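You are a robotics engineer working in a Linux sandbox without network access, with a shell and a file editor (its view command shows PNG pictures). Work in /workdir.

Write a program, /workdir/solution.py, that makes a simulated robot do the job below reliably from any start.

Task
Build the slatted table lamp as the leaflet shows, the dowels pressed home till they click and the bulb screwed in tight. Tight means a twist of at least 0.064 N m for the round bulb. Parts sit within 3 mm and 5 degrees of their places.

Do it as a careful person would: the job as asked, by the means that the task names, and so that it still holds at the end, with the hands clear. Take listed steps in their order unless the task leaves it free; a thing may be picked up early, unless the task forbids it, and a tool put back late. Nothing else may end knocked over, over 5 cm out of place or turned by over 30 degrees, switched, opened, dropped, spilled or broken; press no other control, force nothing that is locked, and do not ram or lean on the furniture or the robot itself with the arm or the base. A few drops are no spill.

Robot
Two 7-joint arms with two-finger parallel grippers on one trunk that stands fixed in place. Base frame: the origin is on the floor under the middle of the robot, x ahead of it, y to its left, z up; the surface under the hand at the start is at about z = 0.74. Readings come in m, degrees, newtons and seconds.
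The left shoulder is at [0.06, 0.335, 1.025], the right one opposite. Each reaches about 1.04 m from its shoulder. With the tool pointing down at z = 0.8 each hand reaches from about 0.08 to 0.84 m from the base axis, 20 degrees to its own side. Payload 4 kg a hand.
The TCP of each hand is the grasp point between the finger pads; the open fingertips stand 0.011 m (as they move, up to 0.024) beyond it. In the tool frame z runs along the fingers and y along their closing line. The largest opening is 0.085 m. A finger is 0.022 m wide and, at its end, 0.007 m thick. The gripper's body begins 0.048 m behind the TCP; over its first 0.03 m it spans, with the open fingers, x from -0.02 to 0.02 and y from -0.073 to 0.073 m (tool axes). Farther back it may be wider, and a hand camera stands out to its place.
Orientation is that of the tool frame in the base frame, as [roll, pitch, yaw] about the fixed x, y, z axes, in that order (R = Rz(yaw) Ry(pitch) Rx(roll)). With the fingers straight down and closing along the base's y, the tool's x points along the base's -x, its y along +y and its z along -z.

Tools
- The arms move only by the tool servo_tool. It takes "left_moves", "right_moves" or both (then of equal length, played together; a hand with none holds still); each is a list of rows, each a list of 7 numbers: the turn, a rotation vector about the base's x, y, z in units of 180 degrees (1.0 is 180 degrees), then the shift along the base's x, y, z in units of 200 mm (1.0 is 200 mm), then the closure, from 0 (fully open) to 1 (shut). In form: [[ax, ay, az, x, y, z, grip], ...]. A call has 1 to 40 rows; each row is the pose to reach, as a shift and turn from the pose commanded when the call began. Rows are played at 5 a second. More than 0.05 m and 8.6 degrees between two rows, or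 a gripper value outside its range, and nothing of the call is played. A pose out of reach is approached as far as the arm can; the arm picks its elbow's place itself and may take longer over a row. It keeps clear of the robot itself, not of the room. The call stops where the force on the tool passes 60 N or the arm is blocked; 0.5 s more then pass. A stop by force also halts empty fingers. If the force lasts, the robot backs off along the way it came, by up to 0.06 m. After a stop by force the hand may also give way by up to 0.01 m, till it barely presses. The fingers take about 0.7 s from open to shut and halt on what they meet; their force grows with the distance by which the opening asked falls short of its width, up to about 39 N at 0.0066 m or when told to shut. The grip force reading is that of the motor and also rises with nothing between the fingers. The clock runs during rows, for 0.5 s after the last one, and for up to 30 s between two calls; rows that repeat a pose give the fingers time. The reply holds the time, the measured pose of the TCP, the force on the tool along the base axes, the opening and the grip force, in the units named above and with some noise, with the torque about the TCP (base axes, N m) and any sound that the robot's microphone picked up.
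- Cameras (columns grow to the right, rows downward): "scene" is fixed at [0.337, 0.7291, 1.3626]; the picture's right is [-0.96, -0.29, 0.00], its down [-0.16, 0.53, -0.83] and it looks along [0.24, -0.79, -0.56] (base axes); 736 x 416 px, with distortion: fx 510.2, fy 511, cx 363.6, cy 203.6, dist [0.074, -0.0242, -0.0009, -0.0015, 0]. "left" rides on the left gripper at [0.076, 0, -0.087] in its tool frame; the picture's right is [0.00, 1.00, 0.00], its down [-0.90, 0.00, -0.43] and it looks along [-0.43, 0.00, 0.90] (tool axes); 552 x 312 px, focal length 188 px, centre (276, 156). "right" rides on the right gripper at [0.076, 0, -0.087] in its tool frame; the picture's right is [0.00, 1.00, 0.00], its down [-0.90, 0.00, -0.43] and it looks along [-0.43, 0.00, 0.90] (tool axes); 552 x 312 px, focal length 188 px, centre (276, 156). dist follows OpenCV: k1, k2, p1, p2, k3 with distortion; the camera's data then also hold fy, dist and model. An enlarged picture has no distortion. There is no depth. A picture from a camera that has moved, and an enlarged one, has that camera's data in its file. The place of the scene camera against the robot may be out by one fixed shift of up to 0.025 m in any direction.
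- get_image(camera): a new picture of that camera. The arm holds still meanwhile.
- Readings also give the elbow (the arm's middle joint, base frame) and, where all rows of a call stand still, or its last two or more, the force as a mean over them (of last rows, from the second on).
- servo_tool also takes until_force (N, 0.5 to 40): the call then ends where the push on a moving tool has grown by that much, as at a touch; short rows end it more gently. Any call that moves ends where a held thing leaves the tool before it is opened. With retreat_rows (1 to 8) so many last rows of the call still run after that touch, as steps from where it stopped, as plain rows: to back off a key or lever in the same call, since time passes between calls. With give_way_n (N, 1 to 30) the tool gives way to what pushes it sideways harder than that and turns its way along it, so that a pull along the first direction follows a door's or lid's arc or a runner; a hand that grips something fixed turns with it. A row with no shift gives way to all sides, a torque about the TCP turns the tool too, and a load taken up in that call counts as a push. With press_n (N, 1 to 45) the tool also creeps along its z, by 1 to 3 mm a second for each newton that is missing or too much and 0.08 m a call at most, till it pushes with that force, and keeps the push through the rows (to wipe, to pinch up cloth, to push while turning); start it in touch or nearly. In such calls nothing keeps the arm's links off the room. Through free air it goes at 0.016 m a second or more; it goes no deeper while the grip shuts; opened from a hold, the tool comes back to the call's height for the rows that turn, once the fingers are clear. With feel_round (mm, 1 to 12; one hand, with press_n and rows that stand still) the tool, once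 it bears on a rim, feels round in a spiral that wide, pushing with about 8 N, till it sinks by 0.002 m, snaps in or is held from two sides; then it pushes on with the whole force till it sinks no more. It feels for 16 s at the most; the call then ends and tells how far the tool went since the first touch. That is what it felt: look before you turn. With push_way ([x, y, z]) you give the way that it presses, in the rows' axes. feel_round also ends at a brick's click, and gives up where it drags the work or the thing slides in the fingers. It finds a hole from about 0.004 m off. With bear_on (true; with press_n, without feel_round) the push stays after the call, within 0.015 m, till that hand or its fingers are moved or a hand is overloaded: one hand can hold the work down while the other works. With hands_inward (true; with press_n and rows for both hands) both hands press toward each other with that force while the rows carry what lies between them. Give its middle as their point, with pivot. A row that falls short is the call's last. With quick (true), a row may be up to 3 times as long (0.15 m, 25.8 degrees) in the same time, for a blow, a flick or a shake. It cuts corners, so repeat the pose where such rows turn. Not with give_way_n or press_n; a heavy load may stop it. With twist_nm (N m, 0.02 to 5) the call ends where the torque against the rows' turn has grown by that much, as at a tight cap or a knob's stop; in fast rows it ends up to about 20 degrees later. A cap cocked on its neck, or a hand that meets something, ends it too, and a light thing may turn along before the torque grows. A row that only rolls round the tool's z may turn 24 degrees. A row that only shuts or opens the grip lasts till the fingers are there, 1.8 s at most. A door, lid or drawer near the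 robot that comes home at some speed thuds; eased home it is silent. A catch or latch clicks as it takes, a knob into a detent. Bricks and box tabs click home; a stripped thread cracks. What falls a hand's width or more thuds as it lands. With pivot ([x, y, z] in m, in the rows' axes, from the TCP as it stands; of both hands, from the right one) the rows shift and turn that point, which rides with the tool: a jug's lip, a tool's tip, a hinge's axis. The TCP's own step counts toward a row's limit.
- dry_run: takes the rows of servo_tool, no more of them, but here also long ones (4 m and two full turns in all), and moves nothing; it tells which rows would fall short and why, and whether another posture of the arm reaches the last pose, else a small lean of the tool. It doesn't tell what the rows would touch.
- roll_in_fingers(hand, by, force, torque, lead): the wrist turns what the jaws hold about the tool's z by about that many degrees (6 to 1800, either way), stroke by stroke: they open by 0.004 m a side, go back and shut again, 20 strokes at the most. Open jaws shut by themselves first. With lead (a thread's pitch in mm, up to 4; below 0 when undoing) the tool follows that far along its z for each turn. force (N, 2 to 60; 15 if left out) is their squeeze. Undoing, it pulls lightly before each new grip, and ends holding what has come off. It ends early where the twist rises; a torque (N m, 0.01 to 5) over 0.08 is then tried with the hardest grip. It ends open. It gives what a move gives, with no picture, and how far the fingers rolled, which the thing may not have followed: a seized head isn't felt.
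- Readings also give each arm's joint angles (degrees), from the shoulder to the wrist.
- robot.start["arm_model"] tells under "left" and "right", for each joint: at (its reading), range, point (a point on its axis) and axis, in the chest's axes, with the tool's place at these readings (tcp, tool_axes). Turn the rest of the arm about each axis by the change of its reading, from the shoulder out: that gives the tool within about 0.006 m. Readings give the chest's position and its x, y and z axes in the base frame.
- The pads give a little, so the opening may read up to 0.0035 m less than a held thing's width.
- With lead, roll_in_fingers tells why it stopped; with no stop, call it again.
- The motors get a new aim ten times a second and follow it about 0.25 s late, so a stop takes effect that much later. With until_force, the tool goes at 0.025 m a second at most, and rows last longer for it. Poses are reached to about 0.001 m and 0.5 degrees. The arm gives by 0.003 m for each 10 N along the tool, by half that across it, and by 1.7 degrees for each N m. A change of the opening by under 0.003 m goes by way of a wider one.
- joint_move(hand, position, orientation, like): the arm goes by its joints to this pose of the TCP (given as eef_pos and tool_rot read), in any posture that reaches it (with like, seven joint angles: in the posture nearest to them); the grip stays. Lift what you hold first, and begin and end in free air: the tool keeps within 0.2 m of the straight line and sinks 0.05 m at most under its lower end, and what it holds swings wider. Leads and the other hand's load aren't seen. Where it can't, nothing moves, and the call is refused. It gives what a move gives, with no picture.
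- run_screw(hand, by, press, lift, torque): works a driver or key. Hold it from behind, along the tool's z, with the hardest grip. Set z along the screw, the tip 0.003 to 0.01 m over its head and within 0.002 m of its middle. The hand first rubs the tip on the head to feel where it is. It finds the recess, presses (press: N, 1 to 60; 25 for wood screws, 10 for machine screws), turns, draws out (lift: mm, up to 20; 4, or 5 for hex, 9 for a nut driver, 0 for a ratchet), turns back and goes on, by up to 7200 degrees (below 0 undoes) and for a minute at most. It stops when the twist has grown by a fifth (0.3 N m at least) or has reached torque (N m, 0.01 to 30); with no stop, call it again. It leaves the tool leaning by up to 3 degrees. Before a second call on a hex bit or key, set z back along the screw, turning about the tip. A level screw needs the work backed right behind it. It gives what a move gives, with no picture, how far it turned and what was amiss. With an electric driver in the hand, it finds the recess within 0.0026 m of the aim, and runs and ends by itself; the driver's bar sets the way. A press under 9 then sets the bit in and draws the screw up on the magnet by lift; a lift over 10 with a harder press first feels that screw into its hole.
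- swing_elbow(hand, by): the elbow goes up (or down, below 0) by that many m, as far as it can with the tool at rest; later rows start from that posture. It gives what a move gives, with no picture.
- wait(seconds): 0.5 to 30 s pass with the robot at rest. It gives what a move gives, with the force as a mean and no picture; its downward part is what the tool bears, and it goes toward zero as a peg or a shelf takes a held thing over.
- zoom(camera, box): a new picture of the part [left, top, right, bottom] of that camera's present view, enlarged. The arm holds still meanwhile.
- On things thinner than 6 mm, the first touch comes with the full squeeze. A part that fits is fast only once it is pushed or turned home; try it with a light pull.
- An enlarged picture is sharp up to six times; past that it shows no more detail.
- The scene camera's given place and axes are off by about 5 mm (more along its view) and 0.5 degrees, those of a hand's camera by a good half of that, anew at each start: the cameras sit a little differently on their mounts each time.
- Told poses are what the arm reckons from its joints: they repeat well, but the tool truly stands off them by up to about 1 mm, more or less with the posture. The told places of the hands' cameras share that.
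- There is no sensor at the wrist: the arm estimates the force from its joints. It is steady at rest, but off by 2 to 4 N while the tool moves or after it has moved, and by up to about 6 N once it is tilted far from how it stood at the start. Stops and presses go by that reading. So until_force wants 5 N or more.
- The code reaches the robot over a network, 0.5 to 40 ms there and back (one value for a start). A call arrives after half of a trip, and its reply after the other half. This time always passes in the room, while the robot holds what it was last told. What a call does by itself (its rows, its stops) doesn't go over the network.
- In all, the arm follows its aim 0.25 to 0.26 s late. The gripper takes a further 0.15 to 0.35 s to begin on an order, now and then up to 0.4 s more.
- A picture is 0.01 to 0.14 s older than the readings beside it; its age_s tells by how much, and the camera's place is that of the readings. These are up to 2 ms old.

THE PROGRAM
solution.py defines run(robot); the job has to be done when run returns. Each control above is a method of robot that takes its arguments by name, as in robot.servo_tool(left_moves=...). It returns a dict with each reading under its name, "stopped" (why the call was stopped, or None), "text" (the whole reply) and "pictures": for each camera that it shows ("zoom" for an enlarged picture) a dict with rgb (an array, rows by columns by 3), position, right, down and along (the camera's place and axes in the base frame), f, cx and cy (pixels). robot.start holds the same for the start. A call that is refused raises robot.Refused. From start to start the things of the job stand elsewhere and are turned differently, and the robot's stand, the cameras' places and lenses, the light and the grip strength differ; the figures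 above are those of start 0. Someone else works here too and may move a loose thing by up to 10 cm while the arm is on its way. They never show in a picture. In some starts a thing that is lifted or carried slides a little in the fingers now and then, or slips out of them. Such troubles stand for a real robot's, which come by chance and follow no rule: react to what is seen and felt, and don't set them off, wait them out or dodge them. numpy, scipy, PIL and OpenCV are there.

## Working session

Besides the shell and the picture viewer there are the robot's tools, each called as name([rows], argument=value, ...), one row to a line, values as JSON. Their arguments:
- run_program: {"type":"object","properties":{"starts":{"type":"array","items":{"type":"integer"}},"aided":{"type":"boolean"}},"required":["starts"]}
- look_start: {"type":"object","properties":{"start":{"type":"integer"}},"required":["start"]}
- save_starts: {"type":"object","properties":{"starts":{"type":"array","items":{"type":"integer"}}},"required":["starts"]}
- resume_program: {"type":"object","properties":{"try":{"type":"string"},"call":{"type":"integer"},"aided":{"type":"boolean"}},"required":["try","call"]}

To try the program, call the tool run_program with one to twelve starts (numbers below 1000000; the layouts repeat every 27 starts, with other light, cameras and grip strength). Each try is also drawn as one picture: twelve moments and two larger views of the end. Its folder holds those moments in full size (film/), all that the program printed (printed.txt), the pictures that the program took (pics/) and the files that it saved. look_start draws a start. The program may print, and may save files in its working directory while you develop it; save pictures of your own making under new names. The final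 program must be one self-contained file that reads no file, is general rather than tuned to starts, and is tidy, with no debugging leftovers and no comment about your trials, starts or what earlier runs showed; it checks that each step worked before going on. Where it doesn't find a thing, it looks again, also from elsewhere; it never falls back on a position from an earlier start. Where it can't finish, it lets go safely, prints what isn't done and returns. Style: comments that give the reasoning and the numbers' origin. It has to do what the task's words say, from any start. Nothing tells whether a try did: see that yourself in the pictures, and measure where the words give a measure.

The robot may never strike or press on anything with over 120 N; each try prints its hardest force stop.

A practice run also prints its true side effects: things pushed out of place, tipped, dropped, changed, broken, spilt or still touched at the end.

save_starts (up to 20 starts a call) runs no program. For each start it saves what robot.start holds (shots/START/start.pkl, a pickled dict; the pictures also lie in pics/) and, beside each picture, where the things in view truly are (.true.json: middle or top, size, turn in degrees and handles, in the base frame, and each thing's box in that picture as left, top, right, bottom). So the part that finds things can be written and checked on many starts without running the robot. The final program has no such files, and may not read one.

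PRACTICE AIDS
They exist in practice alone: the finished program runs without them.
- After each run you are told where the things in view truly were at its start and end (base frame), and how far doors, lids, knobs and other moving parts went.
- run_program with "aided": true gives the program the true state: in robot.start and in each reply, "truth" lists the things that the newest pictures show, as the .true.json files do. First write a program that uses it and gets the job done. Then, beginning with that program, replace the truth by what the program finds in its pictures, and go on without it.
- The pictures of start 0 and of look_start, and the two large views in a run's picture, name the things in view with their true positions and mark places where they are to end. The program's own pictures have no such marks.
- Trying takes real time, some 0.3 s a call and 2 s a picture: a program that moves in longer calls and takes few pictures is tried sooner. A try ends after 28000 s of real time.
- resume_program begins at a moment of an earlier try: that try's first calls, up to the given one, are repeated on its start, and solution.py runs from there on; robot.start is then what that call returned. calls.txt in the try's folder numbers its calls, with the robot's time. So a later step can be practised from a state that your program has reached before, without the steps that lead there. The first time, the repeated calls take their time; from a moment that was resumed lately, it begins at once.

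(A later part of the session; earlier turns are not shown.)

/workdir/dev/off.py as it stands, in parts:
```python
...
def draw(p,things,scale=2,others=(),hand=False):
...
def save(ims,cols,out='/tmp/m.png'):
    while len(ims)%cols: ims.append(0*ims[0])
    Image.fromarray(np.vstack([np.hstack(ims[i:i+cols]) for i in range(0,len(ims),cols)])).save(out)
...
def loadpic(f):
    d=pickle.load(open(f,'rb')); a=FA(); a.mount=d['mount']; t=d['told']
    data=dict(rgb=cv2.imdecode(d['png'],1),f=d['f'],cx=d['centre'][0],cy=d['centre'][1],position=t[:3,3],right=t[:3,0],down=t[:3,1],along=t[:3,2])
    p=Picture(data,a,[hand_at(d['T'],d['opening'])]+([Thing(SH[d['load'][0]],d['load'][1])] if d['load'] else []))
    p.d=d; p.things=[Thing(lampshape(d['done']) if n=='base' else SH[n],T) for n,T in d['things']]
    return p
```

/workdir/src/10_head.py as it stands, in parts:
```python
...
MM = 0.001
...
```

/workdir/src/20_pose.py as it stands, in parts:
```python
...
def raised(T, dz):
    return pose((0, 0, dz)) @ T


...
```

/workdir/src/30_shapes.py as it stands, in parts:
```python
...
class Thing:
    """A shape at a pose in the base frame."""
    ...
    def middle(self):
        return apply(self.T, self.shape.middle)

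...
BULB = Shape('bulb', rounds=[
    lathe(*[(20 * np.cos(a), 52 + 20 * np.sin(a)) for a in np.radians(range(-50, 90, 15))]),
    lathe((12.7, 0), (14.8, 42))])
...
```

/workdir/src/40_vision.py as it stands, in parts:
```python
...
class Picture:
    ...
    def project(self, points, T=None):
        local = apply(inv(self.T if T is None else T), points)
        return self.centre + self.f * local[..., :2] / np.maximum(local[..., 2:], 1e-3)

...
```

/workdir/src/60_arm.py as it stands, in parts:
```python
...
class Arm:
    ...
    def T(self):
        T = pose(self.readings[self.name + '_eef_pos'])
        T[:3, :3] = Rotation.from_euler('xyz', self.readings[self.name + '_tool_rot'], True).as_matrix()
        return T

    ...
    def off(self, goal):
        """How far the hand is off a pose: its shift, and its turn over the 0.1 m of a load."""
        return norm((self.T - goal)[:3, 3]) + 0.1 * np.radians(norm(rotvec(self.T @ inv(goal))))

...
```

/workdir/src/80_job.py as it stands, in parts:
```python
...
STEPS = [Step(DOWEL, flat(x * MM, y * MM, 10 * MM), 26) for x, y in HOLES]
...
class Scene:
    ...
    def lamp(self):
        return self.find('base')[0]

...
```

```bash
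cd /workdir && cat > /tmp/b1.py <<'E'
exec(open('/workdir/dev/off.py').read())
ims=[]
for f in ('018_start175/p0189','018_start175/p0191','018_start191/p0197','018_start191/p0199'):
    p=loadpic(f'/workdir/runs/{f}.pkl'); lamp=[t for t in p.things if t.name=='base'][0]
    b=Thing(BULB,raised(lamp.T@STEPS[4].place,9*MM))
    im=draw(p,[b],scale=4,others=p.things)
    c=np.int32(p.project(b.middle[None])[0]*4); 
    im=np.pad(im,((300,300),(300,300),(0,0)))[c[1]+300-260:c[1]+300+260,c[0]+300-260:c[0]+300+260]
    ims.append(im)
save(ims,2)
E
python3 /tmp/b1.py; grep -n "BULB" src/30_shapes.py; cat src/30_shapes.py | sed -n 1,186p
```

```text
148:BULB = Shape('bulb', rounds=[
159:ROUND = (DOWEL, BULB, TUBE)
# ---------------------------------------------------------------- shapes

def block(x, y, z):
    """Corners of a box; each side is a (from, to) in mm, or a size about the origin."""
    return MM * np.array(list(product(*[s if np.ndim(s) else (-s / 2, s / 2) for s in (x, y, z)])))


def circle(radius, z, centre=(0, 0), count=24):
    a = np.arange(count) * 2 * np.pi / count
    return MM * np.c_[centre[0] + radius * np.cos(a), centre[1] + radius * np.sin(a), 0 * a + z]


def lathe(*profile):
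    """Corners of a round body from its (radius, height) pairs in mm."""
    return np.vstack([circle(radius, z) for radius, z in profile])


def chop(pairs, step=5 * MM):
    """Lines, given by their ends, cut into short pieces: an array of pieces x 2 x 3."""
    cuts = [np.linspace(a, b, max(1, round(norm(b - a) / step)) + 1) for a, b in pairs]
    return np.concatenate([np.stack([c[:-1], c[1:]], 1) for c in cuts])


def loop(corners):
    return chop(zip(corners, np.roll(corners, 1, 0)))


def box_edges(corners):
    return chop((a, b) for a, b in combinations(corners, 2) if np.sum(a != b) == 1)


def hole_rims(centres, radius, *heights):
    return [loop(circle(radius, z, centre, 12)) for centre in centres for z in heights]


class Shape:
    """Convex solids, which hide and obstruct, and the sharp edges that show on them.

    The outline of a round solid depends on the viewpoint, so it is worked out per picture.
    """

    def __init__(self, name, blocks=(), rounds=(), edges=()):
        self.name, self.blocks, self.rounds, self.solids = name, blocks, rounds, [*blocks, *rounds]
        self.edges = np.concatenate([np.zeros((0, 2, 3)), *edges])
        hulls = [ConvexHull(corners) for corners in self.solids]
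        self.planes = [np.unique(hull.equations.round(6), axis=0) for hull in hulls]
        skin = np.vstack([chop(hull.points[np.vstack([hull.simplices[:, :2], hull.simplices[:, 1:]])])
                          .reshape(-1, 3) for hull in hulls] + self.solids)
        self.skin = skin[np.unique((skin / (3 * MM)).round(), axis=0, return_index=True)[1]]
        self.corners = np.vstack(self.solids)
        self.middle = (self.corners.min(0) + self.corners.max(0)) / 2
        self.radius = norm(self.corners - self.middle, axis=1).max()

    def plus(self, other, T):
        """This shape with another one built in at the pose T. Round parts have too much play
        to tell where the whole is, so they hide and obstruct but bring no lines."""
        return Shape(self.name, [*self.blocks, *[apply(T, corners) for corners in other.solids]], self.rounds,
                     [self.edges] + ([] if other.rounds else [apply(T, other.edges)]))


class Thing:
    """A shape at a pose in the base frame."""

    def __init__(self, shape, T):
        self.shape, self.T = shape, T

    @property
    def name(self):
        return self.shape.name

    @property
    def skin(self):
        return apply(self.T, self.shape.skin)

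    @property
    def middle(self):
        return apply(self.T, self.shape.middle)

    @property
    def corners(self):
        return apply(self.T, self.shape.corners)

    def lines(self, eye):
        """Pieces of the sharp edges and of the outlines seen from eye, hidden ones included."""
        pieces = [apply(self.T, self.shape.edges)]
        for corners in self.shape.rounds:
            corners = apply(self.T, corners)
            view = apply(inv(pose(eye, swing(UP, unit(corners.mean(0) - eye)))), corners)
            rim = cv2.convexHull(np.float32(view[:, :2] / view[:, 2:]), returnPoints=False)
            pieces.append(loop(corners[rim[:, 0]]))
        return np.concatenate(pieces)

    def hides(self, points, eye, grow):
        """Which points this thing, grown all round, hides. The lens's own housing doesn't."""
        local = inv(self.T)
        far = apply(local, points)
        near = apply(local, eye + 0.03 * unit(points - eye))
        hidden = np.zeros(len(points), bool)
        passing = norm(np.cross(unit(near - far), self.shape.middle - far), axis=1)
        rays = np.flatnonzero(passing < self.shape.radius + grow)
        for planes in self.shape.planes if len(rays) else ():
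            # A ray hits a convex solid if it has entered every face before it leaves one.
            a, b = (end[rays] @ planes[:, :3].T + planes[:, 3] - grow for end in (far, near))
            crossing = a / np.where(a == b, 1e-12, a - b)
            enters = np.where(a >= b, crossing, 0).max(1, initial=0)
            leaves = np.where(a < b, crossing, 1).min(1, initial=1)
            hidden[rays] |= enters < leaves
        return hidden

    def distances(self, points):
        """How far the points are from this thing (below zero: inside); too little at corners."""
        local, distances = apply(inv(self.T), points), np.full(len(points), FAR)
        near = norm(local - self.shape.middle, axis=1) < self.shape.radius + FAR
        distances[near] = np.min([(local[near] @ planes[:, :3].T + planes[:, 3]).max(1)
                                  for planes in self.shape.planes], 0)
        return distances

    def distance(self, points):
        return self.distances(points).min(initial=FAR)


def upright(thing):
    return abs(thing.T[2, 2]) > 0.9


FAR = 0.07      # gaps wider than this are not told apart


def gap(thing, others):
    """The narrowest gap between a thing and the others; below zero where they overlap."""
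    gaps, skin = [FAR], thing.skin
    for other in others:
        if norm(other.middle - thing.middle) < other.shape.radius + thing.shape.radius + FAR:
            gaps += [other.distance(skin), thing.distance(other.skin)]
    return min(gaps)


def slat(name, length):
    body, holes = block(length, 24, (0, 22)), [(s * (length / 2 - 16), 0) for s in (-1, 1)]
    return Shape(name, [body], edges=[box_edges(body), *hole_rims(holes, 5.6, 0, 22)])


# The kit, measured in close-up pictures (mm). A part's origin is the middle of its underside.
HOLES = list(product((-66, 66), (-46, 46)))
BASE = Shape('base', [block(176, 136, (0, 26))], [lathe((24, 26), (24, 33)), lathe((17, 26), (17, 56))],
             [box_edges(block(176, 136, (0, 26))), *hole_rims(HOLES, 5.2, 26)])
DOWEL = Shape('dowel', rounds=[lathe((3.8, 0), (5, 1.5), (5, 128.5), (3.8, 130))])
BULB = Shape('bulb', rounds=[
    lathe(*[(20 * np.cos(a), 52 + 20 * np.sin(a)) for a in np.radians(range(-50, 90, 15))]),
    lathe((12.7, 0), (14.8, 42))])
TUBE = Shape('tube shade', rounds=[lathe((28, 0), (28, 104))],
             edges=[loop(circle(r, z)) for r in (24.8, 28) for z in (0, 104)])
LONG, SHORT = slat('long slat', 164), slat('short slat', 124)
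FRAME = Shape('frame', [block(164, side, (0, 18)) for side in ((-62, -34), (34, 62))]
              + [block(side, 124, (0, 18)) for side in ((-82, -54), (54, 82))],
              edges=[box_edges(block(164, 124, (0, 18))), box_edges(block(108, 68, (0, 18))),
                     *hole_rims(HOLES, 5.6, 0, 18)])

ROUND = (DOWEL, BULB, TUBE)
RACK = Shape('rack', [block(250, 52, (0, 26))], edges=[box_edges(block(250, 52, (0, 26)))])


def fingertip(opening):
    """How far the fingertips stand beyond the TCP: each finger swings on a 57 mm link."""
    return np.sqrt(0.0571 ** 2 - (opening / 2 - 0.0049) ** 2) - 0.032


@lru_cache(None)
def gripper(opening_mm):
    """The hand in its tool frame, from the data sheet and side views by the other hand (mm)."""
    pad, tip = opening_mm / 2, fingertip(opening_mm * MM) / MM
    pieces = [
        [block(22, (pad, pad + 7), (tip - 40, tip)), block(22, (pad, pad + 13), (tip - 40, tip - 10))],
        [block(39, (pad + 1, pad + 13), (tip - 48, tip - 40)), block(39, (6, 19), (-88, -78))],
        [block(27, (pad + 7, pad + 28), (tip - 54, tip - 45)), block(27, (30, 69), (-82, -70))]]
    fingers = [np.vstack(piece) * (1, side, 1) for piece in pieces for side in (-1, 1)]
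    palm = np.vstack([block(30, 44, (-60, -50)), block(34, 92, (-105, -80))])
    return Shape('hand', fingers + [
        palm, lathe((42, -100), (45, -300))[::2], block((-57, -30), 40, (-130, -85)),
        block((55, 100), 40, (-125, -85)), block((30, 85), 100, (-185, -135))])


def hand_at(T, opening):
    return Thing(gripper(round(opening / MM)), T)
```

View /tmp/m.png

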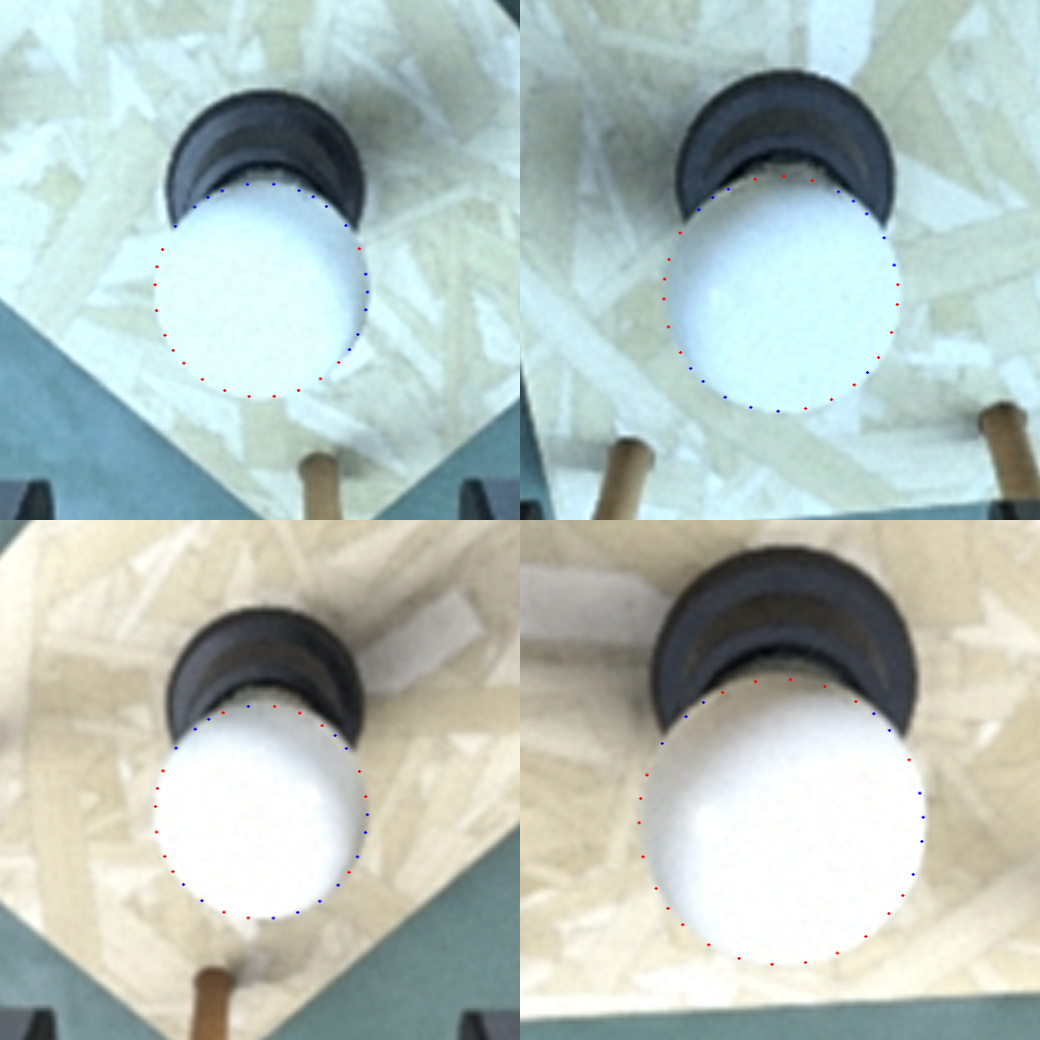

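```bash
cd /workdir && cat src/40_vision.py
```

```text
# ---------------------------------------------------------------- fitting shapes to pictures

EDGE = 0.12     # a step in colour of this share of the brightness is an edge rather than grain


class Picture:
    """A hand camera's picture. in_front is the hand and its load as they stood for it."""

    def __init__(self, data, arm, in_front):
        self.rgb, self.arm, self.in_front = np.float32(data['rgb']), arm, in_front
        self.f, self.centre = data['f'], np.array([data['cx'], data['cy']])
        self.size = np.array(self.rgb.shape[1::-1])
        self.told = pose(data['position'])
        self.told[:3, :3] = np.transpose([data[axis] for axis in ('right', 'down', 'along')])
        # Brightness and two colour differences; red against green tells wood from the table.
        mix = np.float32([[1 / 3, 1 / 3, 1 / 3], [2, -2, 0], [0, -1, 1]])
        self.colour = cv2.GaussianBlur(self.rgb @ mix.T, (0, 0), 0.6)

    @property
    def T(self):
        return self.told @ self.arm.mount

    def project(self, points, T=None):
        local = apply(inv(self.T if T is None else T), points)
        return self.centre + self.f * local[..., :2] / np.maximum(local[..., 2:], 1e-3)

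    def shows(self, points, others=()):
        """Which points lie within the picture and behind none of the others."""
        pixels = self.project(points)
        shown = ((pixels > 2) & (pixels < self.size - 3)).all(-1)
        for other in others:
            shown &= ~other.hides(points, self.T[:3, 3], 1.5 * MM)
        return shown

    @cached_property
    def foreground(self):
        """Per pixel: +1 on a thing, -1 on the table, 0 on the hand and off the work area.

        Every part is redder than the table, in shadow and in glare too. Pale parts lose their
        colour in strong light, but are then far brighter, or near the red channel's limit of 255.
        """
        u, v = np.meshgrid(*[np.arange(1.5, n, 4) for n in self.size])
        rays = np.stack([u - self.centre[0], v - self.centre[1], 0 * u + self.f], -1) @ self.T[:3, :3].T
        eye = self.T[:3, 3]
        spots = (eye + rays * (eye[2] - TABLE) / np.maximum(-rays[..., 2:], 1)).reshape(-1, 3)
        hand = np.any([thing.hides(spots, eye, 2 * MM) for thing in self.in_front], 0)
        table = (~hand & inside(spots)).reshape(u.shape)
        rgb = cv2.GaussianBlur(self.rgb, (0, 0), 0.8)
        logs = np.log(rgb + 8)
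        red, bright = logs[..., 0] - logs[..., 1], logs.mean(2)
        red, bright = (a - np.percentile(a[2::4, 2::4][table], 40) for a in (red, bright))
        sure = np.max([(red - 0.06) / 0.03, (bright - 0.55) / 0.1, (rgb[..., 0] - 230) / 8], 0).clip(-1, 1)
        return np.float32(sure * cv2.resize(np.float32(table), self.size))


def inside(points):
    low, high = np.transpose(WORK_AREA)
    return ((points[..., :2] > low) & (points[..., :2] < high)).all(-1)


class Trace:
    """The lines of a thing that a picture should show, and the edges that it does show there."""

    def __init__(self, thing, picture, others):
        self.picture, eye = picture, picture.T[:3, 3]
        lines = thing.lines(eye)
        length = norm(np.diff(picture.project(lines), axis=1)[:, 0], axis=1)
        lines = lines[picture.shows(lines.mean(1)) & (length > 1)]
        # Shrunk, a thing doesn't hide its own edges; grown, another one hides doubtful ones.
        for other in {thing, *others, *picture.in_front}:
            lines = lines[~other.hides(lines.mean(1), eye, -0.5 * MM if other is thing else 1.5 * MM)]
        self.lines, self.points = lines, lines.mean(1)
        self.mm = MM * picture.f / norm(self.points - eye, axis=1)      # pixels per mm

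    def scan(self, shift, reach):
        """Edge strength across each shifted line, in half pixels as far as reach pixels."""
        a, b = self.picture.project(apply(shift, self.lines)).transpose(1, 0, 2)
        self.pixels, self.normals = (a + b) / 2, unit(b - a)[:, ::-1] * (1, -1)
        steps = np.arange(-2 * np.ceil(reach) - 2, 2 * np.ceil(reach) + 3) / 2
        across = self.normals[:, None] * steps[:, None]
        colour = np.mean([cv2.remap(self.picture.colour, np.float32((a + w * (b - a))[:, None] + across),
                                    None, cv2.INTER_LINEAR, borderMode=cv2.BORDER_REPLICATE)
                          for w in (1 / 6, 1 / 2, 5 / 6)], 0)
        brightness = colour[..., :1].mean(1) + 15
        return steps[2:-2], norm(colour[:, 4:] - colour[:, :-4], axis=2) / brightness

    def offsets(self, shift, camera=None):
        """How far the shifted lines stand across those of the last scan, in pixels."""
        pixels = self.picture.project(apply(shift, self.points), camera)
        return np.sum((pixels - self.pixels) * self.normals, 1)

    def match(self, shift, gate):
        """Pair each shifted line with the best edge within about gate mm, if there is one."""
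        width = np.maximum(gate * self.mm, 1.2)[:, None]
        steps, strength = self.scan(shift, width.max() + 1)
        before, here, after = strength[:, :-2], strength[:, 1:-1], strength[:, 2:]
        where = steps[1:-1] + (after - before) / np.maximum(4 * (2 * here - before - after), 1e-6)
        peak = (here >= before) & (here > after) & (here > EDGE) & (np.abs(where) < width)
        merit = np.where(peak, here / (here + EDGE) * (1 - 0.5 * (where / width) ** 2), 0)
        self.found = peak.any(1)
        self.edges = where[np.arange(len(where)), merit.argmax(1)]

    def misfit(self, shift, camera=None):
        """Distances from the paired edges, in units of their scatter (0.4 pixels + 0.2 mm)."""
        return ((self.offsets(shift, camera) - self.edges) / (0.4 + 0.2 * self.mm))[self.found]


def freedoms(frame, lever, **reach):
    """A function from numbers (mm) to a small motion along (xyz) and about (XYZ) frame's axes.

    The keywords name the freedoms and say how many mm each may be out. A turn is counted by
    the way that it moves a point lever metres from the frame's origin.
    """
    columns, back = ['xyzXYZ'.index(name) for name in reach], inv(frame)

    def motion(numbers):
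        twist = np.zeros(6)
        twist[columns] = MM * np.asarray(numbers)
        return frame @ pose(twist[:3], np.degrees(twist[3:] / lever)) @ back

    motion.reach = np.array(list(reach.values()), float)
    return motion


def sliding(thing, reach=12):
    """What a thing on the table can do. Turning a round one about its axis changes nothing."""
    turn = {} if thing.shape in ROUND and upright(thing) else {'Z': reach}
    return freedoms(pose(thing.middle), thing.shape.radius, x=reach, y=reach, **turn)


# The pose found, the share of the thing's lines that then lie on an edge, and their number.
Fit = namedtuple('Fit', 'T share count')


def fit(thing, pictures, others, motion):
    """Find the motion that lays a thing's lines on the edges seen."""
    traces = [Trace(thing, picture, others) for picture in pictures]
    traces = [trace for trace in traces if len(trace.lines) > 3]
    numbers, reach = 0 * motion.reach, motion.reach
    if not traces:
        return Fit(thing.T, 0.0, 0)
    # Parallel edges lie a few mm apart, so a whole grid of the wider freedoms is tried first.
    while reach.max() > 1.5:
        step = np.where(reach > 1.5, reach / 7, 0)
        grid = np.array(list(product(*[s * np.arange(-7, 8) if s else [0] for s in step])))
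        votes = -norm((numbers + grid) / motion.reach, axis=1)
        for trace in traces:
            steps, strength = trace.scan(motion(numbers), 1.8 * reach.max() * trace.mm.max())
            slack = 1 + 2 * round(step.max() * trace.mm.mean())
            strength = cv2.dilate(np.float32(strength ** 2 / (strength ** 2 + EDGE ** 2)), np.ones((1, slack)))
            rates = np.array([trace.offsets(motion(numbers + one)) for one in np.eye(len(numbers))])
            cells = np.clip(2 * (grid @ rates - steps[0]) + 0.5, 0, len(steps) - 1).astype(int)
            votes += strength[np.arange(len(strength)), cells].sum(1)
        numbers, reach = numbers + grid[votes.argmax()], 1.5 * step

    # Then each line is drawn to its edge. Neighbouring pieces err alike, so all of them count
    # as 12 measurements; what the picture leaves open stays as it is.
    def misfit(more):
        misses = np.concatenate([trace.misfit(motion(start + more)) for trace in traces])
        misses *= np.sqrt(12 / max(len(misses), 12) / np.hypot(1, misses))      # outliers count less
        return np.r_[more / 3, (start + more) / motion.reach, misses]

    for gate in (1.5, 0.8):
        start = numbers
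        for trace in traces:
            trace.match(motion(start), gate)
        numbers = start + least_squares(misfit, 0 * start, max_nfev=8).x
    for trace in traces:
        trace.match(motion(numbers), 1.5)
    found = np.concatenate([trace.found for trace in traces])
    return Fit(motion(numbers) @ thing.T, found.mean(), len(found))


def first_best(fits, margin):
    """The best of some fits, where a later one must beat the earlier ones by a margin."""
    best = fits[0]
    for other in fits[1:]:
        if other.share > best.share + margin:
            best = other
    return best


def calibrate(arm, pictures, thing):
    """Find how the camera sits on its mount, from views of one thing from several sides.

    The told place is out by some 3 mm and 0.3 degrees: hence the lever of 3 mm / 0.3 degrees.
    Till then a thing seems to float, so each view's first fit is free in height too.
    """
    slide, mount = sliding(thing), freedoms(np.eye(4), 0.57, **dict.fromkeys('xyzXYZ', 3))
    floating = freedoms(pose(thing.middle), thing.shape.radius, x=15, y=15, z=12, Z=10)
    arm.mount, numbers = np.eye(4), np.zeros(9)
    traces = [Trace(thing, picture, []) for picture in pictures]
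    shifts = [fit(thing, [picture], [], floating).T @ inv(thing.T) for picture in pictures]
    for gate in (2.0, 1.5, 1.0, 1.0):
        for trace, shift in zip(traces, shifts):
            trace.match(shift, gate)
        numbers = least_squares(lambda n: np.concatenate(
            [n[:6]] + [t.misfit(slide(n[6:]), t.picture.told @ mount(n[:6])) for t in traces]),
            numbers, loss='soft_l1', f_scale=2).x
        arm.mount, shifts = mount(numbers[:6]), [slide(numbers[6:])] * len(traces)
    thing.T = shifts[0] @ thing.T
    return np.concatenate([trace.found for trace in traces]).mean()
```

```bash
cd /workdir && cat > /tmp/st.py <<'E'
import re,glob,collections,numpy as np,sys
S=collections.defaultdict(list); turns=[]
for d in sorted(glob.glob('runs/01[2-9]_start*')+glob.glob('runs/02*_start*')):
    try: L=open(d+'/log.txt').read().splitlines()
    except: continue
    cur=None; prev=''
    for i,l in enumerate(L):
        if '> inspect' in l: cur=dict(name=l.split('> inspect ')[1].strip(),fits=[],rel=any('> release' in x for x in L[max(0,i-5):i]),scr=any('> screw_in' in x for x in L[max(0,i-25):i]) ,n=l.split()[0])
        elif cur is not None:
            m=re.search(r'FIT inspect (.*?) share ([\d.]+) n (\d+)',l)
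            if m and m[1]!='base': cur['fits'].append((l.split()[0],float(m[2]),int(m[3])))
            if '< inspect' in l or ' > ' in l:
                if cur['fits'] and (cur['rel'] or cur['scr']):
                    first=[f for f in cur['fits'] if f[0]==cur['fits'][0][0]]
                    S[cur['name']+(' tight' if cur['scr'] else '')].append((max(f[1] for f in first),max(f[1] for f in cur['fits']),'< inspect' in l,d[5:],cur['n']))
                cur=None
        if 'TEXT' in l and 'roll' in l: turns.append(re.sub(r'\s+',' ',l)[20:260])
for k,v in S.items():
    a=np.array([x[0] for x in v]); print(k,len(v),np.percentile(a,[0,2,10,50]).round(2),'none:',[(x[1],x[3],x[4]) for x in v if not x[2]])
print(len(turns)); print(turns[0]); print(sorted(int(re.search(r'(\d+) deg',t)[1]) for t in turns if re.search(r'(\d+) deg',t)))
# other fits close to the threshold
for who in ('measure','measure_load'):
  F=collections.defaultdict(list)
  for d in sorted(glob.glob('runs/01[4-9]_start*')):
    by={}
    for l in open(d+'/log.txt'):
        m=re.search(r'FIT (\w+) (.*?) share ([\d.]+) n (\d+).*err \[(.*?)\]',l)
        if m and m[1]==who and np.abs(np.array(m[5].split(),float)).max()<3: by.setdefault((l.split()[0],m[2]),[]).append(float(m[3]))
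    for (n,k),v in by.items(): F[k].append((max(v),d[5:],n))
  for k,v in F.items(): print(who,k,len(v),np.percentile([x[0] for x in v],[0,1,5,50]).round(2),sorted(v)[:3])
E
python3 /tmp/st.py
```

```text
dowel 290 [0.77 0.84 0.91 1.  ] none: []
bulb 61 [0.5  0.63 0.69 0.87] none: [(0.53, '018_start175', '186'), (0.63, '018_start191', '194')]
bulb tight 81 [0.5  0.62 0.71 0.86] none: []
tube shade 57 [0.67 0.67 0.82 0.93] none: []
long slat 223 [0.65 0.72 0.79 0.91] none: []
short slat 206 [0.56 0.93 0.95 1.  ] none: []
frame 49 [0.59 0.62 0.94 0.96] none: []
81
ngers rolled: 890.0', 'strokes: 6']
[]
measure dowel 726 [0.76 0.81 0.89 1.  ] [(0.76, '015_start117', '85'), (0.78, '014_start67', '88'), (0.78, '018_start148', '112')]
measure long slat 583 [0.84 0.96 0.97 1.  ] [(0.84, '015_start109', '393'), (0.91, '015_start116', '269'), (0.92, '014_start83', '365')]
measure base 110 [0.96 0.96 0.96 0.98] [(0.96, '014_start82', '77'), (0.96, '014_start82', '79'), (0.96, '014_start85', '79')]
measure bulb 145 [0.7  0.72 0.8  0.92] [(0.7, '016_start138', '43'), (0.71, '016_start146', '208'), (0.73, '015_start119', '317')]
measure frame 114 [0.97 0.97 0.97 0.99] [(0.97, '014_start81', '649'), (0.97, '014_start83', '713'), (0.97, '014_start83', '729')]
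measure tube shade 126 [0.86 0.88 0.93 0.98] [(0.86, '017_start166', '275'), (0.87, '017_start166', '277'), (0.9, '018_start165', '356')]
measure short slat 523 [0.97 0.98 1.   1.  ] [(0.97, '014_start89', '44'), (0.97, '018_start148', '645'), (0.97, '018_start148', '647')]
measure_load dowel 976 [0.86 0.94 0.98 1.  ] [(0.86, '014_start89', '979'), (0.9, '018_start165', '162'), (0.93, '015_start115', '120')]
measure_load long slat 450 [0.8  0.83 0.87 0.96] [(0.8, '015_start117', '291'), (0.81, '014_start84', '388'), (0.81, '014_start88', '333')]
measure_load base 51 [0.92 0.92 0.96 1.  ] [(0.92, '014_start90', '68'), (0.93, '018_start165', '74'), (0.96, '014_start89', '70')]
measure_load frame 90 [0.75 0.84 0.9  0.92] [(0.75, '018_start165', '646'), (0.85, '018_start165', '644'), (0.89, '014_start90', '532')]
measure_load bulb 116 [0.71 0.72 0.76 0.85] [(0.71, '014_start88', '267'), (0.72, '016_start140', '210'), (0.73, '015_start113', '194')]
measure_load short slat 550 [0.92 0.97 0.99 1.  ] [(0.92, '014_start83', '483'), (0.93, '014_start81', '441'), (0.94, '014_start84', '638')]
measure_load tube shade 102 [0.66 0.68 0.7  0.82] [(0.66, '018_start148', '317'), (0.68, '016_start145', '227'), (0.69, '017_start165', '324')]
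```

```bash
cd /workdir && cat >> /tmp/st.py <<'E'
print()
for k in ('tube shade','frame','long slat','short slat','bulb tight'): print(k,sorted(S[k])[:4])
import itertools
r=[]
for d in sorted(glob.glob('runs/01[2-9]_start*')):
    for l in open(d+'/log.txt'):
        m=re.search(r"fingers rolled: ([\d.]+)",l)
        if m: r.append((float(m[1]),'rose to the torque' in l))
print(sorted(r))
E
python3 /tmp/st.py | tail -7; grep -h "fingers rolled" runs/018_start165/log.txt | cut -c1-600; cat src/60_arm.py
```

```text
tube shade [(0.67, 0.67, True, '016_start138', '232'), (0.67, 0.67, True, '017_start165', '332'), (0.71, 0.71, True, '012_start3', '263'), (0.77, 0.77, True, '017_start162', '282')]
frame [(0.59, 0.59, True, '012_start54', '472'), (0.62, 0.62, True, '012_start13', '434'), (0.91, 0.91, True, '015_start109', '545'), (0.93, 0.93, True, '016_start146', '485')]
long slat [(0.65, 0.65, True, '016_start138', '256'), (0.7, 0.7, True, '017_start165', '355'), (0.72, 0.72, True, '012_start3', '285'), (0.72, 0.72, True, '014_start88', '364')]
short slat [(0.56, 1.0, True, '012_start54', '352'), (0.88, 0.88, True, '017_start163', '350'), (0.89, 0.89, True, '018_start171', '500'), (0.92, 0.92, True, '018_start168', '670')]
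bulb tight [(0.5, 0.77, True, '014_start85', '330'), (0.6, 0.6, True, '015_start108', '208'), (0.64, 0.64, True, '014_start85', '319'), (0.65, 0.65, True, '012_start3', '228')]
[(2.0, True), (2.0, True), (2.0, True), (2.0, True), (2.0, True), (2.0, True), (2.0, True), (2.0, True), (2.0, True), (2.0, True), (2.0, True), (2.0, True), (2.0, True), (2.0, True), (2.0, True), (2.0, True), (2.0, True), (2.0, True), (2.0, True), (2.0, True), (2.0, True), (2.0, True), (852.0, True), (852.0, True), (852.0, True), (861.0, True), (862.0, True), (862.0, True), (862.0, True), (862.0, True), (862.0, True), (862.0, True), (862.0, True), (862.0, True), (862.0, True), (862.0, True), (862.0, True), (862.0, True), (862.0, True), (862.0, True), (862.0, True), (862.0, True), (876.0, True), (876.0, True), (876.0, True), (876.0, True), (876.0, True), (876.0, True), (876.0, True), (876.0, True), (876.0, True), (880.0, False), (880.0, False), (880.0, False), (882.0, True), (886.0, True), (890.0, False), (890.0, False), (890.0, False), (890.0, False), (890.0, False), (890.0, False), (890.0, False), (890.0, False), (890.0, False), (890.0, False), (890.0, False), (890.0, False), (890.0, False), (890.0, False), (890.0, False), (890.0, False), (890.0, False), (890.0, False), (890.0, False), (891.0, True), (892.0, True), (892.0, True), (892.0, True), (892.0, True), (892.0, True)]
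 344  809.0   TEXT ['fingers rolled: 892.0', 'strokes: 7', 'stopped: the twist at the wrist rose to the torque asked for']
# ---------------------------------------------------------------- one arm

WRIST = 0.3095      # from the wrist's centre to the TCP, by the arm model
REACH = 0.72        # from shoulder to wrist; the arm is straight at 0.735
SAFE = TABLE + 0.16     # 20 mm over the dowels' tips, the highest point of the work
TOUCH = 6           # N; the force estimate wanders by up to 4 N on the move
WIDE = 0.085        # the largest opening


class Trouble(Exception):
    """Something went otherwise than planned; a new look and a new try may mend it."""


class Arm:
    """An arm with its gripper and camera. load is the thing held, grasp its pose in the hand."""

    def __init__(self, robot, readings, name):
        self.robot, self.readings, self.name = robot, readings, name
        self.side = 1 if name == 'left' else -1
        self.shoulder = np.array([0.06, self.side * 0.335, 1.025])
        self.closure, self.heard = 0.0, ''
        self.load = self.grasp = self.width = None
        self.mount = np.eye(4)          # how far the camera truly sits off its told pose
        self.failed = []                # where the hand was at each trouble of the present step
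        self.first = Picture(readings['pictures'][name], self, [])
        self.lens = inv(self.T) @ self.first.told

    @property
    def T(self):
        T = pose(self.readings[self.name + '_eef_pos'])
        T[:3, :3] = Rotation.from_euler('xyz', self.readings[self.name + '_tool_rot'], True).as_matrix()
        return T

    @property
    def opening(self):
        return np.clip(self.readings[self.name + '_grip_width'], 0, WIDE)

    def call(self, tool, **arguments):
        """Use one of the robot's tools, and keep track of the load and of what was heard."""
        try:
            reply = getattr(self.robot, tool)(**arguments)
        except self.robot.Refused as refusal:
            raise Trouble(f'{tool} was refused ({refusal})') from refusal
        self.readings.update(reply)
        self.heard += ''.join(line for line in reply['text'].splitlines() if line.startswith('heard'))
        if self.load:
            self.load.T = self.T @ self.grasp
            if self.slipped:
                raise Trouble(f'the {self.load.name} slipped out of the fingers')
        return reply

    @property
    def slipped(self):
        return self.opening < self.width - 5 * MM

    # Reach

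    def wrist(self, T):
        return T[..., :3, 3] - WRIST * T[..., :3, 2] - self.shoulder

    def easy_yaw(self, T):
        """The tool's yaw at which the last joint is at zero; the elbow's swing adds 20 degrees."""
        return heading(self.wrist(T)) - 20 * self.side

    def reaches(self, T):
        """Whether the arm is long enough for some tool poses, and its wrist bends far enough.

        The wrist bends by 117 degrees, of which 9 are kept in hand. The forearm stands off the
        line from the shoulder by an angle that follows from its 0.314 m and the upper arm's 0.421 m.
        """
        wrist = self.wrist(T)
        reach = norm(wrist, axis=-1)
        forearm = np.arccos(np.clip((reach ** 2 + 0.314 ** 2 - 0.421 ** 2) / (2 * 0.314 * reach), -1, 1))
        bend = np.arccos(np.clip(np.sum(unit(wrist) * T[..., :3, 2], -1), -1, 1)) - forearm
        return (reach < REACH) & (np.degrees(bend) < 108)

    def strain(self, T, rise, most_lean):
        """How awkward some tool poses are; infinite where the hand can't rise or back off from one."""
        wrist = self.wrist(T)
        reach, near = norm(wrist + rise * UP, axis=-1), norm(wrist[..., :2], axis=-1)
        twist = np.abs(wrap(tool_yaw(T) - self.easy_yaw(T)))
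        lean = np.degrees(np.arccos(np.clip(-T[..., 2, 2], -1, 1)))
        across = 0.335 - self.side * T[..., 1, 3]
        # The last joint ends at 175 degrees; the trunk and the parked arm need room too. With
        # the wrist nearer than 0.26 m, the upper arm would have to swing through the vertical.
        possible = (self.reaches(T) & self.reaches(raised(T, rise)) & self.reaches(backed(T, 0.05))
                    & (near > 0.26) & (twist < 140) & (lean < most_lean) & (wrist[..., 0] > 0.15) & (across < 0.56))
        cramp = np.maximum(reach - 0.66, 0) + np.maximum(0.34 - near, 0)
        # Trouble twice within 80 mm and 20 degrees of one pose is no chance: others are then better.
        failures = sum((norm((T - other)[..., :2, 3], axis=-1) < 0.08)
                       & (norm((T - other)[..., :3, :3], axis=(-2, -1)) < 0.5) for other in self.failed)
        cost = (lean / 20) ** 2 + (twist / 170) ** 2 + (cramp / 0.08) ** 2 + 3 * np.maximum(failures - 1, 0)
        return np.where(possible, cost + np.abs(across), np.inf)

    def lifted(self, T, height):
        """T, raised till hand and load clear a height, and leaned as far as the reach demands."""
        body = hand_at(np.eye(4), self.opening).corners
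        if self.load:
            body = np.vstack([body, apply(self.grasp, self.load.shape.corners)])
        for _ in range(120):
            T = raised(T, max(0, height - apply(T, body)[:, 2].min()))
            if self.reaches(T):
                break
            T = pose(T[:3, 3], 0.5 * unit(np.cross(T[:3, 2], self.wrist(T)))) @ pose(-T[:3, 3]) @ T
        return T

    # Motion

    def play(self, poses, **options):
        """Send poses as rows, the last one thrice so that the arm settles. Tells why it stopped."""
        poses, start = [*poses, poses[-1], poses[-1]], self.T
        while poses:
            some, poses = poses[:40], poses[40:]
            rows = [[*rotvec(T @ inv(start)) / 180, *(T - start)[:3, 3] / 0.2, self.closure] for T in some]
            stopped = self.call('servo_tool', **{self.name + '_moves': np.array(rows).tolist()}, **options)['stopped']
            if stopped and 'left the tool' in stopped and self.load:
                self.call('wait', seconds=1)
            if stopped:
                return stopped
            start = some[-1]
        return None

    def off(self, goal):
        """How far the hand is off a pose: its shift, and its turn over the 0.1 m of a load."""
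        return norm((self.T - goal)[:3, 3]) + 0.1 * np.radians(norm(rotvec(self.T @ inv(goal))))

    def glide(self, goal, turn=None, height=None):
        """Go in free air, gently at both ends; turn is the change of yaw if not the shortest."""
        if self.off(goal) < 4 * MM and abs(turn or 0) < 180:
            return
        start = self.T
        way, lean = (goal - start)[:3, 3], tool_lean(goal) - tool_lean(start)
        turn = wrap(tool_yaw(goal) - tool_yaw(start)) if turn is None else turn
        # The middle rows are 1.5 times the mean, and must keep under 0.05 m and 8.6 degrees.
        effort = max(norm(way) / 0.042, (abs(turn) + norm(lean)) / 7.5)
        steps = np.linspace(0, 1, int(1.5 * effort) + 3)[1:]
        poses = [tool_pose(start[:3, 3] + s * way, tool_yaw(start) + s * turn, tool_lean(start) + s * lean)
                 for s in steps * steps * (3 - 2 * steps)]
        if self.play(poses if height is None else [self.lifted(T, height) for T in poses]):
            raise Trouble(f'the {self.name} arm was stopped on its way')
        if self.off(goal) > 0.02:
            raise Trouble(f'the {self.name} arm fell short of a pose')

    def settle(self, goal):
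        """Glide to a pose, take out the millimetre that the arm leaves, and check that it is there."""
        self.glide(goal)
        for _ in range(2):
            if 1.3 * MM < self.off(goal) < 9 * MM:
                self.play([goal])
        if self.off(goal) > 4 * MM:
            raise Trouble(f'the {self.name} arm fell short of a pose')

    def feel(self, goal, force=TOUCH, step=5 * MM):
        """Go slowly in a straight line; tells whether the hand got there without a touch."""
        start = self.T
        way, turn = (goal - start)[:3, 3], rotvec(goal @ inv(start))
        steps = np.linspace(0, 1, int(max(norm(way) / step, norm(turn) / 3)) + 2)[1:]
        if self.play([pose(start[:3, 3] + s * way, s * turn) @ pose(-start[:3, 3]) @ start
                      for s in steps], until_force=force):
            return False
        # Held up by less than that force, the arm still aims at the goal: take the push off.
        short = (self.T - goal)[:3, 3]
        if norm(short) > 3 * MM:
            self.play([pose(short * min(1, 0.04 / norm(short))) @ self.T])
        return norm(short) <= 3 * MM

    def travel(self, goal, height=SAFE):
        """Rise to clear a height, and cross over to above goal, turning the way that the wrist can."""
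        start, end = self.lifted(self.T, height), self.lifted(goal, height)
        self.glide(start)
        # A load swings wide as it turns, so it crosses well in front of the leaflet.
        front = 0.66 if self.load and norm((end - start)[:2, 3]) > 0.1 else np.inf
        near_start, near_end = (pose(X * min(0, front - T[0, 3])) @ T for T in (start, end))
        self.glide(near_start)
        now = self.joint_yaw + wrap(tool_yaw(self.T) - self.joint_yaw)
        then = self.easy_yaw(end) + wrap(tool_yaw(end) - self.easy_yaw(end))
        self.glide(near_end, then - now, height)
        self.glide(end)

    @property
    def joint_yaw(self):
        """The tool's yaw as the last joint tells it, which unlike the pose counts whole turns."""
        return self.easy_yaw(self.T) - self.side * self.readings[self.name + '_joint angles'][6]

    @property
    def wound_up(self):
        """Whether the joints have drifted from the posture in which they serve the whole table:
        the second one above zero, the first one well within its range, and the elbow up."""
        first, second = self.readings[self.name + '_joint angles'][:2]
        return second < 0 or abs(first) > 110 or abs(wrap(tool_yaw(self.T) - self.joint_yaw)) > 60

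    def park(self):
        """Go out of the other arm's way, and unwind the joints there if need be."""
        self.travel(tool_pose((0.4, self.side * 0.52, 1.03), 0))
        if self.wound_up:
            with suppress(Trouble):     # if that is refused, the arm still serves most places
                self.call('joint_move', hand=self.name, position=self.T[:3, 3].tolist(), orientation=[180, 0, 0],
                          like=[-50 * self.side, 15, 25 * self.side, 100, 0, 65, -25 * self.side])

    def fingers(self, opening):
        """Set the opening; 0 is the full grip."""
        self.closure = 1 - min(opening, WIDE) / WIDE
        if self.play([self.T]):         # a slip may be reported only now, which ends the call
            self.play([self.T])

    def let_go(self):
        """Open by 3.5 mm a side: enough to come free, and little enough for the room at hand."""
        self.load = None
        self.fingers(self.width + 7 * MM)

    # Camera

    def photo(self, points=None):
        """A wide picture, or one enlarged (six times at most) to show the points and 12 mm more."""
        if points is None:
            data = self.call('get_image', camera=self.name)['pictures'][self.name]
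        else:
            size = self.first.size
            points = np.vstack([points + 12 * MM * side for side in (X, -X, Y, -Y)])
            pixels = self.first.project(points, self.T @ self.lens @ self.mount).clip(0, size)
            low, high = pixels.min(0), pixels.max(0)
            half = size * max(*(high - low) / size, 1 / 6) / 2
            middle = np.clip((low + high) / 2, half, size - half)
            data = self.call('zoom', camera=self.name, box=np.r_[middle - half, middle + half].tolist())
            data = data['pictures']['zoom']
        held = [Thing(self.load.shape, self.load.T)] if self.load else []
        return Picture(data, self, [hand_at(self.T, self.opening), *held])

    def look_at(self, spot, height, yaw):
        """Hold the camera at a height over the table, with a spot in the clear part of its view.

        Far spots are seen from the front, which spares the reach and shows the dowels apart.
        """
        T = tool_pose((*spot[:2], TABLE + height), yaw, -Y * np.interp(spot[0], (0.55, 0.78), (0, 20)))
        for _ in range(3):
            # Between the picture's top and the fingertips, the middle lies 7 degrees inward.
            sight = T[:3, :3] @ (-0.12, 0, 1)
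            T[:3, 3] = (*spot[:2], TABLE) + sight * height / sight[2] - T[:3, :3] @ self.lens[:3, 3]
            T = self.lifted(T, SAFE)
        self.travel(T)
```

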